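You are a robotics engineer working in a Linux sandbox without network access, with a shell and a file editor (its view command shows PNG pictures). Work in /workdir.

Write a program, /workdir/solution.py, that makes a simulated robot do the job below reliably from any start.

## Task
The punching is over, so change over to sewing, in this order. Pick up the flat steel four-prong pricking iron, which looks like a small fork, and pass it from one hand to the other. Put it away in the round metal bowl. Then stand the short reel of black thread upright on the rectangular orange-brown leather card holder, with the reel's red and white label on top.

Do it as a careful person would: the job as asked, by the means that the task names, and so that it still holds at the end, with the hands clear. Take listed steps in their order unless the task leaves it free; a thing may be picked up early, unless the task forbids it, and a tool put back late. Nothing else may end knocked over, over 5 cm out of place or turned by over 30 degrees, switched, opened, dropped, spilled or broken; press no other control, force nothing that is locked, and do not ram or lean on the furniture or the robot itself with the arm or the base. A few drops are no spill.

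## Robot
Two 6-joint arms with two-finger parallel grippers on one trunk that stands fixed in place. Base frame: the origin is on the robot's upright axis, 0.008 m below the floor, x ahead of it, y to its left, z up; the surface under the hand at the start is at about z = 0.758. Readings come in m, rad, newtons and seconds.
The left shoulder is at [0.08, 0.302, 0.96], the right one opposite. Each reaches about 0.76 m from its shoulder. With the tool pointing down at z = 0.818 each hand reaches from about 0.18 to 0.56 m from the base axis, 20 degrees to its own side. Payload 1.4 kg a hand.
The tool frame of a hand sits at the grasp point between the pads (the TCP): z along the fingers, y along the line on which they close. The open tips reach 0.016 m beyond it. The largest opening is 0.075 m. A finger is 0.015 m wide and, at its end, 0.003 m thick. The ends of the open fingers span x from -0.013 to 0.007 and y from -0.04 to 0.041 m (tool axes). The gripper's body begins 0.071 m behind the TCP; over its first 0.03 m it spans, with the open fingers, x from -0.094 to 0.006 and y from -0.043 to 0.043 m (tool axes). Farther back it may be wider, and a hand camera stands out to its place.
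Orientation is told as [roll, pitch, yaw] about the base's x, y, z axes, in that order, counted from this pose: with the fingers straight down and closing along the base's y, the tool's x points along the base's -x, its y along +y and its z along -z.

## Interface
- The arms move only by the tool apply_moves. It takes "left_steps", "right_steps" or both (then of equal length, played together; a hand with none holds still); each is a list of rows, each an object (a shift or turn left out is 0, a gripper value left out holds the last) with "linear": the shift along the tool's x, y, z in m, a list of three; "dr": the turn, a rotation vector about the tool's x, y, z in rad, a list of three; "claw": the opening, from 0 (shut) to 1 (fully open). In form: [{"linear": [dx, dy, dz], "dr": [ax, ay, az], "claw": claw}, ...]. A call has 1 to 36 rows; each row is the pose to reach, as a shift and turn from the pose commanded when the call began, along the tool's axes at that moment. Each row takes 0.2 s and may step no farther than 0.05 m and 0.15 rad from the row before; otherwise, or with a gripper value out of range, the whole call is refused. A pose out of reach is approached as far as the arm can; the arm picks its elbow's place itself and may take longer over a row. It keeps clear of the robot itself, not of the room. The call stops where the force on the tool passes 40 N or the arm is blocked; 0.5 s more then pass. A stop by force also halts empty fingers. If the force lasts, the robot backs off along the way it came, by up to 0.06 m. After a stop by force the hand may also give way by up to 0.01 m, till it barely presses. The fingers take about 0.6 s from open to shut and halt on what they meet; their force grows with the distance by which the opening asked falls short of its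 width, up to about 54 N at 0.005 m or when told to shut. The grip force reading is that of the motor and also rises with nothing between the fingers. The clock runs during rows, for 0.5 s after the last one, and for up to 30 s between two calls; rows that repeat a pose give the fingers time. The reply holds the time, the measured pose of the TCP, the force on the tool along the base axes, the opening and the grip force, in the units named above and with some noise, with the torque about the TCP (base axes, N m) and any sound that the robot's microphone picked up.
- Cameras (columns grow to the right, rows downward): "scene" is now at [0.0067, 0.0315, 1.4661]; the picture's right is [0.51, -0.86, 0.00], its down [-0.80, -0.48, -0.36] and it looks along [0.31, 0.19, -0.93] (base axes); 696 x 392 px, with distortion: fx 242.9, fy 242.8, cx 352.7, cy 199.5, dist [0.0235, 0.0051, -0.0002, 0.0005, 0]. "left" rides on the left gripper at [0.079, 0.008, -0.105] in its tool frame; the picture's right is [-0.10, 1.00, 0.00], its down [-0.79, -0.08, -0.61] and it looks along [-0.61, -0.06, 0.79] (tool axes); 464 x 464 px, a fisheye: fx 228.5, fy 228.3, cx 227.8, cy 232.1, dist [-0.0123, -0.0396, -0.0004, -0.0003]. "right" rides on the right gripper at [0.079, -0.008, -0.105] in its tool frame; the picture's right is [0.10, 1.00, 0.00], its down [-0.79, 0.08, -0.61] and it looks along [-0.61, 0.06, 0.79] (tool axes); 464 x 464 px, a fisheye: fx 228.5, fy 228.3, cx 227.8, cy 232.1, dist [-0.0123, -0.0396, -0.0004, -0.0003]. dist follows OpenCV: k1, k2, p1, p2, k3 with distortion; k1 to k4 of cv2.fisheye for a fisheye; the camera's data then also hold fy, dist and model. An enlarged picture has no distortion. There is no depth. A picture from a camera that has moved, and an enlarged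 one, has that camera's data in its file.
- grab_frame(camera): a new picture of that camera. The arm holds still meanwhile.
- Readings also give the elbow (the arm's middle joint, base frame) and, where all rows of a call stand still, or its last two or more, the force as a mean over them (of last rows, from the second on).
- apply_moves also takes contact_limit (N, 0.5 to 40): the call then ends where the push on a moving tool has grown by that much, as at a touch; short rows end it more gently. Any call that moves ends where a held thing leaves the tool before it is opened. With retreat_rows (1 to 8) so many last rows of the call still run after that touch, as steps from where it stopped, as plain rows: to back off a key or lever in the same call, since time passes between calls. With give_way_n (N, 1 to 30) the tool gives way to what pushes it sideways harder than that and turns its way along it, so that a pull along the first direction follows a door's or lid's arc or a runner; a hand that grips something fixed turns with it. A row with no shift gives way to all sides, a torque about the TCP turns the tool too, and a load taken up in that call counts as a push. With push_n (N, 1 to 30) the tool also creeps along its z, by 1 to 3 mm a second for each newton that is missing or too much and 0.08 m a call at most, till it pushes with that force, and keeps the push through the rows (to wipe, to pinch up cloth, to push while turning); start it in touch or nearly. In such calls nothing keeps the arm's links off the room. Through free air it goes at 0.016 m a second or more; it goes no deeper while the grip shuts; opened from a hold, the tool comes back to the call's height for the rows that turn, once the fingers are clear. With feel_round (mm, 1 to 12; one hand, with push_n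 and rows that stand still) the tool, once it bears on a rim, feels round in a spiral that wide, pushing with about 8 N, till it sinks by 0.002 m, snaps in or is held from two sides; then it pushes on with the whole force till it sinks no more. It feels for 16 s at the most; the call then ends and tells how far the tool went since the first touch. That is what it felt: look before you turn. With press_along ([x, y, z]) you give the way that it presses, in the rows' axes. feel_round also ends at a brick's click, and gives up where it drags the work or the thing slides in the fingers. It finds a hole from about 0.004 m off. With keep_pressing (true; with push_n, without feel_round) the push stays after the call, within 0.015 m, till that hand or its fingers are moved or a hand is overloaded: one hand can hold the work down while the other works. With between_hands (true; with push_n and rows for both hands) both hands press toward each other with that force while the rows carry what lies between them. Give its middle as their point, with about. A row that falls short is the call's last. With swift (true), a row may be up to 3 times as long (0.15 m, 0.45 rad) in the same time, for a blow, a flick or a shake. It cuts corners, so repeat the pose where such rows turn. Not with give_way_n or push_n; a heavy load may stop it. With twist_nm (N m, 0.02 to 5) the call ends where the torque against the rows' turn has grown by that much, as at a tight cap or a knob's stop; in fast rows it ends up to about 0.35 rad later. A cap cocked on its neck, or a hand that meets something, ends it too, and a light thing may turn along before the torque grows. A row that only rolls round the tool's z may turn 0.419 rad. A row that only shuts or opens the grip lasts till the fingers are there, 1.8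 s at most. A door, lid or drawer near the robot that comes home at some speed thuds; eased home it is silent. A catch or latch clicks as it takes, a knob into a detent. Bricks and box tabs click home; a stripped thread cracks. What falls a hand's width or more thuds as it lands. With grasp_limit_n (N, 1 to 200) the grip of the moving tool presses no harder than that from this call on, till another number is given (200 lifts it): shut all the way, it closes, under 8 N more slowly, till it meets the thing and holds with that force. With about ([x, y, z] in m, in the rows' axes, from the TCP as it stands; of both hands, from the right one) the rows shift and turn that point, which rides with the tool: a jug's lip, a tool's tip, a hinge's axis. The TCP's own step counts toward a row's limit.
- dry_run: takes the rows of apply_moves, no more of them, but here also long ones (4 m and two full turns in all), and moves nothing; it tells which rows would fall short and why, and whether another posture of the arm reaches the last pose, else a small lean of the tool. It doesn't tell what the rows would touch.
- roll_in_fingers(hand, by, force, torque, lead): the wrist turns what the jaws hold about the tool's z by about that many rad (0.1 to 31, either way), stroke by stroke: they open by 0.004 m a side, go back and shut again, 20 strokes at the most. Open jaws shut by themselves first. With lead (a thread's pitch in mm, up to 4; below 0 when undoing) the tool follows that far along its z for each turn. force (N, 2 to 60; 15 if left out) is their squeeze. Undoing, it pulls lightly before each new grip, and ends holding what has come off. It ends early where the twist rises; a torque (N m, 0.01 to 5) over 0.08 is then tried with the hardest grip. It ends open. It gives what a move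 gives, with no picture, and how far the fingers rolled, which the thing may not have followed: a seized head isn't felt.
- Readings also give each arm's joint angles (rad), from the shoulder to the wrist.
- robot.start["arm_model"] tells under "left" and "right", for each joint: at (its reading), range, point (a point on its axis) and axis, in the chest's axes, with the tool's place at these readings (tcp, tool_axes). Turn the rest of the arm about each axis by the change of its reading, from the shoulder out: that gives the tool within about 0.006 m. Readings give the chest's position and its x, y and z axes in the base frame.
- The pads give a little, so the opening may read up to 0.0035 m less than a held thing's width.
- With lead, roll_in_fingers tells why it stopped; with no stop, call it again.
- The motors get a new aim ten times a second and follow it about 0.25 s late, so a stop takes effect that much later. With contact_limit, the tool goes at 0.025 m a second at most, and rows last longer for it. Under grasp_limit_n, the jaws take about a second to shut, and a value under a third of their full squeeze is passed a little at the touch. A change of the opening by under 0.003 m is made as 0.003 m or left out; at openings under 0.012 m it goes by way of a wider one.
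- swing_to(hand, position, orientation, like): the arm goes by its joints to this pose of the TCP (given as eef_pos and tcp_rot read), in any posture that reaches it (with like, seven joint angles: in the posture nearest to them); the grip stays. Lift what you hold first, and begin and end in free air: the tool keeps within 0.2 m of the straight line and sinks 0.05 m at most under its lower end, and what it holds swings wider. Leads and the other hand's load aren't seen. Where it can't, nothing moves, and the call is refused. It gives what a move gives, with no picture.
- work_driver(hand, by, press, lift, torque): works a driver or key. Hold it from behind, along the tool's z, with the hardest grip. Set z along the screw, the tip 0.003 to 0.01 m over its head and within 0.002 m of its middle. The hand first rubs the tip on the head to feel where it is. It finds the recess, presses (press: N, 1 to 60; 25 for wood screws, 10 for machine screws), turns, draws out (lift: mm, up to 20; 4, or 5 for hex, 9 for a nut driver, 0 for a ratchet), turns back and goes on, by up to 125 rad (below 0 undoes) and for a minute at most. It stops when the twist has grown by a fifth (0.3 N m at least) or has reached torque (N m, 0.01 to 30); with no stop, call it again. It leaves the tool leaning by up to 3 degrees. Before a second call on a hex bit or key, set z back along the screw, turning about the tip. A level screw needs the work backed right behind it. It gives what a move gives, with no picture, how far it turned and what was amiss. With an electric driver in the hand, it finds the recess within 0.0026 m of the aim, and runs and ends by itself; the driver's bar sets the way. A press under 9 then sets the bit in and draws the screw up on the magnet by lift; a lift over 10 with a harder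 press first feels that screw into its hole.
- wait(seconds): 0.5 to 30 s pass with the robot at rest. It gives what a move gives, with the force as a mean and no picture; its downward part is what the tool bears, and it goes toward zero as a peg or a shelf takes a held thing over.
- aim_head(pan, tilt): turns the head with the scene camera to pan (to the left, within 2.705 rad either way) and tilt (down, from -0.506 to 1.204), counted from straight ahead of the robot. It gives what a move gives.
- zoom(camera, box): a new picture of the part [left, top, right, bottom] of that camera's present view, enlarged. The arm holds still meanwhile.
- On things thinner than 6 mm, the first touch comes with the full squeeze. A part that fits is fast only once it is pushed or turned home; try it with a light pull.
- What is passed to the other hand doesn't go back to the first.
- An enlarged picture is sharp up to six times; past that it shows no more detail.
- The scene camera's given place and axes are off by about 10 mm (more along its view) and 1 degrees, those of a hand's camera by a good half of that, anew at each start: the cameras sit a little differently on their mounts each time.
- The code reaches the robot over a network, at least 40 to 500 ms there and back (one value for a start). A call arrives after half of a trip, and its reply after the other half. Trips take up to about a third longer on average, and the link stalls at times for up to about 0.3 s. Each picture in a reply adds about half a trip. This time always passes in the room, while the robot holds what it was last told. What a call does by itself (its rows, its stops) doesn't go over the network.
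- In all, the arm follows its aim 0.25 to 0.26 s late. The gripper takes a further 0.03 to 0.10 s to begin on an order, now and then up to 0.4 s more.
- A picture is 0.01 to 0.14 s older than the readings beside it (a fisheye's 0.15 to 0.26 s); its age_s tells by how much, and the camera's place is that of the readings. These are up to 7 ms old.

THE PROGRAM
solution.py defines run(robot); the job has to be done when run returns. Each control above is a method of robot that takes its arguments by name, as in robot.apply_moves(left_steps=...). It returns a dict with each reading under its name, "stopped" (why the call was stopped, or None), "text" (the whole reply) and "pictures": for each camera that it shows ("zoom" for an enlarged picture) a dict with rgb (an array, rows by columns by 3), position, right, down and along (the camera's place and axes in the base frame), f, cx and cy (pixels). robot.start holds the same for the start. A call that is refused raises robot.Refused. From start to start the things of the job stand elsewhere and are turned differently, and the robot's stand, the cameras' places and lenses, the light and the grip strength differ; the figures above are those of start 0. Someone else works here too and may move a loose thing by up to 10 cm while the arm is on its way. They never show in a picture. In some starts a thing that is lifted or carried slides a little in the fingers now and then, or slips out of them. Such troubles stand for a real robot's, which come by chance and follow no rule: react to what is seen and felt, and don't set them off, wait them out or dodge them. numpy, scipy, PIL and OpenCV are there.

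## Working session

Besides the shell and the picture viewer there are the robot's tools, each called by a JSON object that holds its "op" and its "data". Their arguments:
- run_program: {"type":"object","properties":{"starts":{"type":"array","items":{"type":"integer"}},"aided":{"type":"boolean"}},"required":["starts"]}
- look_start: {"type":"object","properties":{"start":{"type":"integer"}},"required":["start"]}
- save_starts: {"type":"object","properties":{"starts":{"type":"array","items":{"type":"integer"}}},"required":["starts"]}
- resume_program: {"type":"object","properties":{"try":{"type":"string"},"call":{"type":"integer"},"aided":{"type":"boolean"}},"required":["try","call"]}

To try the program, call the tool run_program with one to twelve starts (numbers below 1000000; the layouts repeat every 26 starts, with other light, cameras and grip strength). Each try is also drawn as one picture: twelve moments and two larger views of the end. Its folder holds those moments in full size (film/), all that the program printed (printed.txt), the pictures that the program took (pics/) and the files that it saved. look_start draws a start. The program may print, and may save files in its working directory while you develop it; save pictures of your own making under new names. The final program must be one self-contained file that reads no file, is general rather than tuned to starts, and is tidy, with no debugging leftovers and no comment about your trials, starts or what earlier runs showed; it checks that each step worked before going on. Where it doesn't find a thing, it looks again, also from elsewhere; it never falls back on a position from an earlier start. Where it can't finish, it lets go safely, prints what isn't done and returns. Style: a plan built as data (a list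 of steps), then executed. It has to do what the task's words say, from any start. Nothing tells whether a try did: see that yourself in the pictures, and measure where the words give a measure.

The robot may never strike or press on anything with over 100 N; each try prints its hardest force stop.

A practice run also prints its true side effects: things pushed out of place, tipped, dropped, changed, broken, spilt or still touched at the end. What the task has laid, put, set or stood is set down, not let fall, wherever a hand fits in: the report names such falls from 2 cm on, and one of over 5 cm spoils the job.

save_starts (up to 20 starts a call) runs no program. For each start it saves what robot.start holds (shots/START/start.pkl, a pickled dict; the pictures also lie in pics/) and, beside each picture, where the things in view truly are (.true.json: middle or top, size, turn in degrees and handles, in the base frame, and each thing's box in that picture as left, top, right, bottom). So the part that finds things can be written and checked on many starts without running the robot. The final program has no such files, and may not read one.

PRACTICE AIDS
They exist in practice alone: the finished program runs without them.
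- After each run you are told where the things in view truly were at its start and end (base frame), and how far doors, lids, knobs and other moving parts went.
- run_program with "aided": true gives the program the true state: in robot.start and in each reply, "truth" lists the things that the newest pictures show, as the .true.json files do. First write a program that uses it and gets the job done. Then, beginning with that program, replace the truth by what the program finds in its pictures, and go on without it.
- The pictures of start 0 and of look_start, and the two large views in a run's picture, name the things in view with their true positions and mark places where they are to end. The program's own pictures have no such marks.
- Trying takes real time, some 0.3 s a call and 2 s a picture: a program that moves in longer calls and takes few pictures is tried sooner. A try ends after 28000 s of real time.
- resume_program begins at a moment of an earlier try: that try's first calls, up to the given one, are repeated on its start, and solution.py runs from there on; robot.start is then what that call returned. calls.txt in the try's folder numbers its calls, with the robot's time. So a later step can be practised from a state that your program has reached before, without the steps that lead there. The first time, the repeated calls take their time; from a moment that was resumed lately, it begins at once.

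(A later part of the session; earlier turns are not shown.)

View /workdir/dev/v.png

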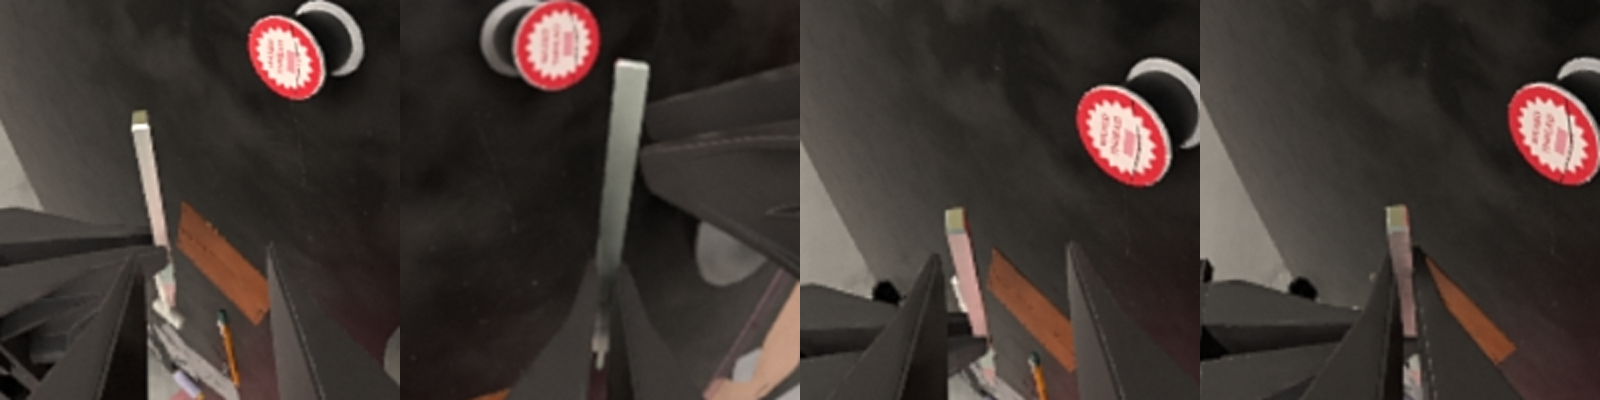

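```bash
cd /workdir && ls && wc -l src/*.py dev/*.py && cat src/a_core.py
```

```text
dev
pics
runs
shots
solution.py
src
start0
  210 src/a_core.py
  267 src/b_see.py
  328 src/c_job.py
   36 dev/base0.py
   40 dev/e1.py
   17 dev/e2.py
   71 dev/e3.py
   22 dev/e4.py
   34 dev/geo_try.py
   16 dev/lib.py
   17 dev/mont.py
   19 dev/show.py
   72 dev/spy.py
   10 dev/summ.py
   14 dev/tile.py
    9 dev/x.py
 1182 total
import itertools
from collections import namedtuple

import cv2
import numpy as np
from scipy.optimize import least_squares
from scipy.spatial.transform import Rotation

# ---------------------------------------------------------------- the robot (metres, tool axes)

HANDS = ("left", "right")
SIDE = {"left": 1.0, "right": -1.0}
UP = np.array([0.0, 0.0, 1.0])
POINTING_DOWN = np.diag([-1.0, 1.0, -1.0])
FULL_OPENING = 0.075
FINGER_FRONT, FINGER_END = 0.0065, 0.016
NOMINAL_TABLE = 0.755

Pose = namedtuple("Pose", "p R")


def unit(v):
    return v / np.linalg.norm(v, axis=-1, keepdims=True)


def wrap(angle):
    return (angle + np.pi) % (2 * np.pi) - np.pi


def heading(yaw):
    return np.array([np.cos(yaw), np.sin(yaw), 0.0])


def turn(axis, angle):
    return Rotation.from_euler(axis, angle).as_matrix()


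def attitude(yaw, lean=0.0, roll=0.0):
    """Tool axes for a hand that faces along yaw, with its fingers leaning that way."""
    return turn("xyz", [roll, -lean, yaw]) @ POINTING_DOWN


def placing(local, target, R):
    """The pose with axes R that brings a point of the tool's frame to a target."""
    return Pose(target - R @ local, R)


def raised(pose, height):
    return Pose(pose.p + height * UP, pose.R)


class View:
    """A picture with the camera's model; shift corrects the camera's place, in its own axes."""

    def __init__(self, picture, shift=(0.0, 0.0, 0.0)):
        self.rgb = picture["rgb"]
        self.axes = np.column_stack([picture["right"], picture["down"], picture["along"]])
        self.origin = np.asarray(picture["position"]) + self.axes @ np.asarray(shift)
        self.focal = np.array([picture["f"], picture.get("fy", picture["f"])])
        self.middle = np.array([picture["cx"], picture["cy"]])
        self.fisheye = picture.get("model") == "fisheye"
        self.dist = np.asarray(picture.get("dist", np.zeros(5)), float)
        self.clear = np.ones(self.rgb.shape[:2], np.uint8)

    def project(self, points):
        local = (np.asarray(points) - self.origin) @ self.axes
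        if self.fisheye:
            off = np.maximum(np.linalg.norm(local[..., :2], axis=-1, keepdims=True), 1e-9)
            angle = np.minimum(np.arctan2(off, local[..., 2:]), 1.45)
            flat = local[..., :2] / off * angle * np.polyval([*self.dist[::-1], 1.0], angle ** 2)
        else:
            flat = np.clip(local[..., :2] / np.maximum(local[..., 2:], 1e-4), -4.0, 4.0)
            square = (flat ** 2).sum(axis=-1, keepdims=True)
            flat = flat * (1 + self.dist[0] * square + self.dist[1] * square ** 2)
        return flat * self.focal + self.middle

    def rays(self, pixels):
        flat = ((np.asarray(pixels, float) - self.middle) / self.focal).reshape(-1, 1, 2)
        undistort = cv2.fisheye.undistortPoints if self.fisheye else cv2.undistortPoints
        flat = undistort(flat, np.eye(3), self.dist).reshape(-1, 2)
        return unit(np.column_stack([flat, np.ones(len(flat))])) @ self.axes.T


class Linkage:
    """Closed-form reach of one arm, with the lengths and limits of the robot's arm model."""

    def __init__(self, start, hand):
        model = start["arm_model"][hand]
        points = np.array(model["point"]) + start["chest position"]
        tool = Pose(np.array(model["tcp"]) + start["chest position"], np.array(model["tool_axes"]).T)
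        self.base = np.array([*points[0, :2], points[1, 2]])
        self.offset = np.linalg.norm(points[1] - self.base)
        self.upper = np.linalg.norm(points[3] - points[1])
        self.fore = np.linalg.norm(points[4] - points[3])
        self.neck = (points[5] - points[4]) @ tool.R[:, 2]
        self.wrist = tool.R.T @ (points[4] - tool.p) + self.neck * UP
        self.limits = np.array(model["range"])[[1, 3, 4, 5, 6]]
        self.zero = np.zeros(5)
        bends = np.array(model["at"])[[1, 3, 4]] - self.solve(tool)[0][:3]
        self.zero = np.concatenate([bends, self.limits[3:].mean(axis=1)])

    def bearing(self, point):
        return np.arctan2(point[1] - self.base[1], point[0] - self.base[0])

    def solve(self, pose):
        """Angles of the joints after the first, and the distance from shoulder to wrist."""
        wrist = pose.p + pose.R @ self.wrist
        x, z = (turn("z", -self.bearing(wrist)) @ pose.R).T[[0, 2]]
        pitch, sway = np.arctan2(z[0], -z[2]), np.arcsin(np.clip(z[1], -1, 1))
        roll = np.arccos(np.clip(-x[0] * np.cos(pitch) - x[2] * np.sin(pitch), -1, 1))
        out = np.linalg.norm((wrist - self.base)[:2]) - self.offset - self.neck * np.sin(pitch)
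        high = wrist[2] - self.base[2] + self.neck * np.cos(pitch)
        span, slope = np.hypot(out, high), np.arctan2(high, out)
        excess = self.upper ** 2 - self.fore ** 2
        upper = slope + np.arccos(np.clip((span ** 2 + excess) / (2 * self.upper * span), -1, 1))
        fore = slope - np.arccos(np.clip((span ** 2 - excess) / (2 * self.fore * span), -1, 1))
        return np.array([-upper, upper - fore, fore - pitch, sway, roll]) + self.zero, span

    def slack(self, pose):
        """How far the arm stays from its limits at a pose (rad); below zero it cannot get there."""
        angles, span = self.solve(pose)
        joints = np.minimum(angles - self.limits[:, 0], self.limits[:, 1] - angles).min()
        return min(joints, 12.0 * (self.upper + self.fore - span))


class Rig:
    """The robot: readings, moves by measured pose, and pictures."""

    def __init__(self, robot):
        self.robot = robot
        self.reading = robot.start
        self.arms = {hand: Linkage(robot.start, hand) for hand in HANDS}
        self.camera_shift = {name: np.zeros(3) for name in (*HANDS, "scene")}

    def pose(self, hand):
        return Pose(np.array(self.reading[hand + "_eef_pos"]),
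                    turn("xyz", self.reading[hand + "_tcp_rot"]) @ POINTING_DOWN)

    def opening(self, hand):
        return self.reading[hand + "_width"]

    def play(self, rows, **options):
        self.reading = self.robot.apply_moves(**{hand + "_steps": r for hand, r in rows.items()}, **options)

    def way(self, hand, start, goal, shares):
        """Poses on the straight way between two; the hand turns through facing away from its arm."""
        ends = []
        for pose in (start, goal):
            angles = Rotation.from_matrix(pose.R @ POINTING_DOWN).as_euler("xyz")
            ahead = self.arms[hand].bearing(pose.p)
            ends.append(np.array([*pose.p, angles[0], angles[1], ahead + wrap(angles[2] - ahead)]))
        between = ends[0] + np.outer(shares, ends[1] - ends[0])
        return [Pose(row[:3], turn("xyz", row[3:]) @ POINTING_DOWN) for row in between]

    def move(self, goals, pace=1.0):
        """One smooth move of one or both hands."""
        count = 1
        for hand, goal in goals.items():
            probe = self.way(hand, self.pose(hand), goal, np.linspace(0, 1, 11))
            swing = 10 * max(Rotation.from_matrix(a.R.T @ b.R).magnitude() for a, b in zip(probe, probe[1:]))
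            length = np.linalg.norm(goal.p - probe[0].p)
            size = max(length, 0.28 * swing)
            count = max(count, int(np.ceil(max(size / 0.024, np.sqrt(size / 0.0015)) / pace)))
        shares = (1 - np.cos(np.pi * np.arange(count + 1) / count)) / 2
        ways = {hand: self.way(hand, self.pose(hand), goal, shares) for hand, goal in goals.items()}
        for first in range(0, count, 30):
            self.play({hand: [{"linear": (way[first].R.T @ (pose.p - way[first].p)).tolist(),
                               "dr": Rotation.from_matrix(way[first].R.T @ pose.R).as_rotvec().tolist()}
                              for pose in way[first + 1:first + 31]] for hand, way in ways.items()})

    def reach(self, goals, within=0.003, pace=1.0, tries=5):
        """Move, then make up what the soft joints left undone."""
        for _ in range(tries):
            self.move(goals, pace)
            goals = {hand: goal for hand, goal in goals.items()
                     if np.linalg.norm(goal.p - self.pose(hand).p) > within}
            if not goals:
                break

    def grip(self, hand, opening, **options):
        self.play({hand: [{"claw": min(opening / FULL_OPENING, 1.0)}] * 3}, **options)
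        return self.opening(hand)

    def approach(self, hand, goal, along=-UP, within=0.002):
        """Close in from one side only: friction in the joints spoils any small move back."""
        for _ in range(8):
            missing = goal.p - self.pose(hand).p
            ahead = missing @ along
            if ahead < within and np.linalg.norm(missing - ahead * along) < within:
                break
            short = 0.25 * ahead if ahead > 6 * within else min(ahead, 0.0)
            self.move({hand: Pose(goal.p - short * along, goal.R)}, pace=0.7)

    def lower_to_touch(self, hand, lowest):
        """Sink with a light push until the hand rests on something. Tells whether it does."""
        resting = 0
        while resting < 2:
            before = self.pose(hand)
            if before.p[2] < lowest:
                return False
            self.play({hand: [{}] * 6}, push_n=2.0, press_along=(before.R.T @ -UP).tolist())
            resting = resting + 1 if before.p[2] - self.pose(hand).p[2] < 0.001 else 0
        return True

    def picture(self, camera):
        return View(self.robot.grab_frame(camera=camera)["pictures"][camera], self.camera_shift[camera])

    def enlarged(self, camera, box):
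        reply = self.robot.zoom(camera=camera, box=[int(round(edge)) for edge in box])
        return View(reply["pictures"]["zoom"], self.camera_shift[camera])
```

```bash
cd /workdir && cat src/b_see.py
```

```text
# ---------------------------------------------------------------- seeing the things

IRON_LENGTH, IRON_THICKNESS = 0.105, 0.0045
IRON_OUTLINE = ([0.0, 0.074, 0.083, IRON_LENGTH], [0.008, 0.0075, 0.014, 0.014])  # width along it, from the butt
BOWL_RADIUS, BOWL_HEIGHT = 0.0568, 0.041
REEL_RADIUS, REEL_HEIGHT, LABEL_RADIUS = 0.017, 0.030, 0.0165
HOLDER_HALF, HOLDER_HEIGHT = np.array([0.0525, 0.038]), 0.003

# point: the middle of the thing's top. axis: the iron's way from butt to prongs, the holder's long side.
Sighting = namedtuple("Sighting", "point axis score")


def hand_parts(opening):
    """Points on the two fingers, the gripper's body and its camera, in the tool's frame."""
    parts = [np.array([[x, side * (opening / 2 + y), FINGER_END - back]
                       for back in np.linspace(0.0, 0.08, 9)
                       for x in (FINGER_FRONT, -0.003 - back)
                       for y in (0.0, 0.003 + 0.35 * back)]) for side in (-1, 1)]
    body = itertools.product(np.linspace(-0.094, 0.006, 5), np.linspace(-0.05, 0.05, 5), (-0.066, -0.1, -0.15))
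    camera = itertools.product((0.06, 0.079, 0.098), (-0.024, 0.0, 0.024), (-0.086, -0.105, -0.124))
    return parts + [np.array(list(body)), np.array(list(camera))]


def blank_out(view, points, margin=0.02):
    """Mark what a convex body hides in a view; the margin is an angle."""
    hull = cv2.convexHull(np.round(view.project(points)).astype(np.int32))
    cv2.fillConvexPoly(view.clear, hull, 0)
    cv2.polylines(view.clear, [hull], True, 0, max(1, int(2 * margin * view.focal[0])))


class Chart:
    """A view redrawn square-on to a plane, so that what lies in the plane has its true shape and size."""

    def __init__(self, view, centre, half, step, axes=np.eye(3)):
        self.view, self.step, self.axes = view, step, axes
        half = np.broadcast_to(half, 2)
        self.corner = centre - axes[:, :2] @ half
        cells = np.stack(np.meshgrid(*(np.arange(int(2 * h / step)) for h in half)), axis=-1)
        pixels = view.project(self.world(cells)).astype(np.float32)
        self.rgb = cv2.remap(view.rgb, pixels, None, cv2.INTER_LINEAR,
                             borderMode=cv2.BORDER_REPLICATE).astype(np.float32)
        self.clear = cv2.remap(view.clear, pixels, None, cv2.INTER_NEAREST)

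    def world(self, cells):
        return self.corner + (np.asarray(cells) * self.step) @ self.axes[:, :2].T

    def disc(self, width):
        return cv2.getStructuringElement(cv2.MORPH_ELLIPSE, (int(width / self.step) | 1,) * 2)

    def in_sight(self, cells):
        """Which of these cells lie well away from all that is hidden."""
        inner = cv2.erode(self.clear, np.ones((5, 5), np.uint8), borderValue=0)
        return sample(inner, cells) > 0.5

    def outlines(self, strength, levels, smallest):
        """Outlines of the patches in which strength passes each level."""
        for level in levels:
            mask = (strength > level).astype(np.uint8) & self.clear
            for outline in cv2.findContours(mask, cv2.RETR_EXTERNAL, cv2.CHAIN_APPROX_NONE)[0]:
                if len(outline) > 8 and max(cv2.boundingRect(outline)[2:]) * self.step > smallest:
                    yield outline[:, 0].astype(np.float32)


def sample(image, cells):
    cells = np.asarray(cells, np.float32)
    values = cv2.remap(image.astype(np.float32), cells.reshape(-1, cells.shape[-2], 2), None, cv2.INTER_LINEAR,
                       borderMode=cv2.BORDER_REPLICATE)
    return values.reshape(cells.shape[:-1] + image.shape[2:])


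def blurred(image, sigma):
    return cv2.GaussianBlur(image, (0, 0), sigma)


def extent(outline):
    """Middle, long direction, length and width of the tightest box round an outline."""
    middle, (a, b), angle = cv2.minAreaRect(outline)
    return np.array(middle), heading(np.radians(angle if a > b else angle + 90))[:2], max(a, b) + 1, min(a, b) + 1


def falling_edges(chart, strength, cells, outward, span):
    """Near each cell, where strength falls most steeply along its outward direction: places and drops."""
    offsets = np.arange(-span / chart.step, span / chart.step, 0.25)
    lines = cells[:, None] + offsets[None, :, None] * outward[:, None]
    drops = sample(strength, lines - outward[:, None]) - sample(strength, lines + outward[:, None])
    best = np.abs(offsets - offsets[drops.argmax(axis=1), None]) < 3
    weights = best * np.maximum(drops - 0.5 * drops.max(axis=1, keepdims=True), 1e-9)
    return cells + outward * ((weights @ offsets) / weights.sum(axis=1))[:, None], drops.max(axis=1)


def fit_shape(chart, edge, outside, middle, yaw=0.0):
    """Place a nearly level shape of known size so that its edge is seen at these cells.

    outside gives the distance of points beyond the shape's edge. The score is the share of cells that agree.
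    """
    eye = chart.view.origin
    rays = unit(chart.world(edge) - eye)
    guess = chart.world(middle)

    def misses(x):
        axes = turn("zyx", x[3:])
        hits = eye + rays * (((x[:3] - eye) @ axes[:, 2]) / (rays @ axes[:, 2]))[:, None]
        return outside((hits - x[:3]) @ axes[:, :2])

    def residuals(x):
        softened = 0.0015 * np.arcsinh(misses(x) / 0.0015)
        return np.concatenate([softened / (0.00015 * np.sqrt(len(rays))), x[4:] / 0.06, [(x[2] - guess[2]) / 0.02]])

    x = least_squares(residuals, [*guess, yaw, 0.0, 0.0], x_scale=[0.01] * 3 + [0.1] * 3).x
    return Sighting(x[:3], heading(x[3]), np.mean(np.abs(misses(x)) < 0.002))


def ring(count):
    angles = np.linspace(0, 2 * np.pi, count, endpoint=False)
    return np.column_stack([np.cos(angles), np.sin(angles)])


def best_of(sightings, least):
    return max((s for s in sightings if s.score >= least), key=lambda s: s.score, default=None)


def steel_bars(chart):
    """Thin, pale, straight patches: their two end cells, and the picture of how they stand out."""
    pale = blurred(chart.rgb.min(axis=2), 0.6)
    relief = cv2.morphologyEx(pale, cv2.MORPH_TOPHAT, chart.disc(0.021))
    for outline in chart.outlines(relief, (14, 22, 34, 50, 75, 110), 0.02):
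        middle, _, length, width = extent(outline)
        if width * chart.step < 0.026 and length > 3 * width:
            along = cv2.fitLine(outline, cv2.DIST_L2, 0, 0.01, 0.01)[:2, 0]
            middle = outline.mean(axis=0)
            places = (outline - middle) @ along
            yield middle + np.outer([places.min() - 0.5, places.max() + 0.5], along), relief


def iron_likeness(chart, relief, butt, prongs):
    """Correlation of the picture with the iron's outline laid between two cells."""
    along, across = np.meshgrid(np.arange(-0.012, IRON_LENGTH + 0.012, 0.001), np.arange(-0.014, 0.0145, 0.001))
    way = (prongs - butt) / IRON_LENGTH
    cells = butt + along[..., None] * way + across[..., None] * np.array([-way[1], way[0]])
    inside = np.clip((np.interp(along, *IRON_OUTLINE, left=-1, right=-1) / 2 - np.abs(across)) / 0.001 + 0.5, 0, 1)
    inside *= np.where(along > IRON_LENGTH - 0.009, 0.65, 1.0)
    seen = sample(chart.clear, cells) > 0.5
    if seen.mean() < 0.35:
        return 0.0
    return np.corrcoef(blurred(inside, 0.8)[seen], np.sqrt(sample(relief, cells)[seen] + 10))[0, 1]


def find_iron(view, near, half, axes=np.eye(3), by_size=True):
    """The iron, lying in a plane through near; by_size takes its distance from its length, if both ends show."""
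    chart = Chart(view, near, half, 0.001, axes)
    sightings = []
    for ends, relief in steel_bars(chart):
        along = unit(ends[1] - ends[0])
        scale = IRON_LENGTH / (np.linalg.norm(ends[1] - ends[0]) * chart.step)
        shown = chart.in_sight(ends)
        if not shown.any() or not 0.8 < scale < (1.25 if shown.all() else 2.6):
            continue
        if not shown.all():
            whole = along * IRON_LENGTH / chart.step
            ends = np.array([ends[0], ends[0] + whole] if shown[0] else [ends[1] - whole, ends[1]])
        point = chart.world(ends.mean(axis=0))
        if shown.all() and by_size:
            point = view.origin + scale * (point - view.origin)
        for butt, prongs in (ends, ends[::-1]):
            sightings.append(Sighting(point, unit(chart.world(prongs) - chart.world(butt)),
                                      iron_likeness(chart, relief, butt, prongs) - 0.06 * (not shown.all())))
    return best_of(sightings, 0.75)


def find_bowl(view, near, half):
    """The bowl's rim: a grey disc that is lighter than the table round it."""
    chart = Chart(view, near, half, 0.002)
    light = np.log(blurred(chart.rgb.min(axis=2), 0.8) + 12)
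    slope = np.stack(np.gradient(light)[::-1], axis=-1)
    slope *= chart.clear[..., None] / (np.linalg.norm(slope, axis=-1, keepdims=True) + 0.04)
    grid = np.stack(np.meshgrid(*[np.arange(-40.0, 41.0)] * 2), axis=-1)
    distance = np.maximum(np.linalg.norm(grid, axis=-1), 1.0)
    radii = BOWL_RADIUS / chart.step * np.linspace(0.84, 1.16, 9)
    votes = []
    for radius in radii:
        band = np.exp(-0.5 * (distance - radius) ** 2)
        votes.append(sum(cv2.filter2D(slope[..., k], -1, -grid[..., k] / distance * band / band.sum(),
                                      borderType=cv2.BORDER_CONSTANT) for k in (0, 1)))
    peak, size = np.max(votes, axis=0), radii[np.argmax(votes, axis=0)]
    sightings, outward = [], ring(120)
    for row, column in np.argwhere((peak > 0.2) & (peak == cv2.dilate(peak, np.ones((21, 21))))):
        close = Chart(view, chart.world([column, row]), 0.085, 0.0007)
        middle, radius = np.full(2, 0.085 / close.step), size[row, column] * chart.step / close.step
        inner, outer = (np.median(sample(close.rgb, middle + k * radius * outward), axis=0) for k in (0.8, 1.15))
        if inner.min() < 0.6 * inner.max() or inner.mean() < 1.1 * outer.mean():
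            continue
        light = np.log(blurred(close.rgb.min(axis=2), 1.0) + 40)
        edge, _ = falling_edges(close, light, middle + radius * outward, outward, 0.006)
        edge = edge[close.in_sight(edge)]
        if len(edge) > 60:
            fit = fit_shape(close, edge, lambda p: np.linalg.norm(p, axis=1) - BOWL_RADIUS, middle)
            sightings.append(fit._replace(score=fit.score * peak[row, column] * len(outward) / len(edge)))
    return best_of(sightings, 0.25)


def redness(rgb):
    red, green, blue = np.moveaxis(rgb, -1, 0)
    return (red - green - 1.5 * np.maximum(green - blue, 0)) / (red + 40)


def find_reel(view, near, half):
    """The label on top of the reel: a red ring with a white middle."""
    chart = Chart(view, near, half, 0.0004 if np.max(half) < 0.08 else 0.001)
    red = blurred(redness(chart.rgb), 0.0006 / chart.step)
    sightings, outward = [], ring(72)
    for outline in chart.outlines(red, (0.15, 0.25, 0.38), 0.022):
        middle, _, length, width = extent(outline)
        if not (0.024 < width * chart.step and length * chart.step < 0.047):
            continue
        radius = (length + width) / 4
        core, band = (middle + k * radius * outward for k in (0.45, 0.85))
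        whiter = np.median(sample(chart.rgb[..., 1], core)) / (np.median(sample(chart.rgb[..., 1], band)) + 1)
        edge, drops = falling_edges(chart, red, middle + radius * outward, outward, 0.004)
        edge = edge[chart.in_sight(edge) & (drops > 0.3 * np.median(drops))]
        if whiter > 1.12 and len(edge) > 36:
            sightings.append(fit_shape(chart, edge, lambda p: np.linalg.norm(p, axis=1) - LABEL_RADIUS, middle))
    return best_of(sightings, 0.8)


def find_holder(view, near, half):
    """The card holder: an orange-brown rectangle, of which a part may be hidden."""
    chart = Chart(view, near, half, 0.001)
    red, green, blue = np.moveaxis(blurred(chart.rgb, 1.0), -1, 0)
    orange = np.minimum(red - green, 2.5 * (green - blue)) / (red + 30)
    orange = cv2.morphologyEx(orange, cv2.MORPH_CLOSE, chart.disc(0.005))
    orange = cv2.morphologyEx(orange, cv2.MORPH_OPEN, chart.disc(0.011))
    sightings = []
    for outline in chart.outlines(orange, (0.16, 0.24, 0.32), 0.05):
        middle, along, length, width = extent(outline)
        covered = cv2.contourArea(outline) * chart.step ** 2 / (4 * HOLDER_HALF.prod())
        if not 0.3 < covered < 1.7 or width * chart.step < 0.035 or length * chart.step > 0.17:
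            continue
        edge = outline[chart.in_sight(outline)][::3]
        if len(edge) < 40:
            continue
        for quarter in (0.0, np.pi / 2):
            sightings.append(fit_shape(chart, edge, lambda p: (np.abs(p) - HOLDER_HALF).max(axis=1), middle,
                                       np.arctan2(along[1], along[0]) + quarter))
    return best_of(sightings, 0.6)


def find_camera_shift(view, pose, opening):
    """How far a hand's camera sits from its told place, from its fingertips seen against something light."""
    grey = blurred(view.rgb.max(axis=2), 1.0)
    dark = (grey < cv2.threshold(grey, 0, 255, cv2.THRESH_OTSU)[0]).astype(np.uint8)
    count, labels, stats, _ = cv2.connectedComponentsWithStats(cv2.morphologyEx(dark, cv2.MORPH_OPEN, np.ones((4, 4))))
    rising = [k for k in range(1, count) if (labels[-1] == k).any()]
    fingers = sorted(sorted(rising, key=lambda k: -stats[k, cv2.CC_STAT_AREA])[:2],
                     key=lambda k: stats[k, cv2.CC_STAT_LEFT])
    if len(fingers) < 2:
        return None
    across, targets = [], []
    for finger, side in zip(fingers, (-1, 1)):
        rows, columns = np.nonzero(labels == finger)
        ray = view.rays([columns[rows <= rows.min() + 2].mean() - 1, rows.min() - 1.5])[0]
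        tip = pose.p + pose.R @ [FINGER_FRONT - 0.0005, side * (opening / 2 + 0.0004), FINGER_END - 0.0003]
        across.append(np.eye(3) - np.outer(ray, ray))
        targets.append(across[-1] @ (tip - view.origin))
    shift, misfit = np.linalg.lstsq(np.vstack(across), np.concatenate(targets), rcond=None)[:2]
    return view.axes.T @ shift if np.linalg.norm(shift) < 0.025 and misfit.sum() < 0.002 ** 2 else None
```

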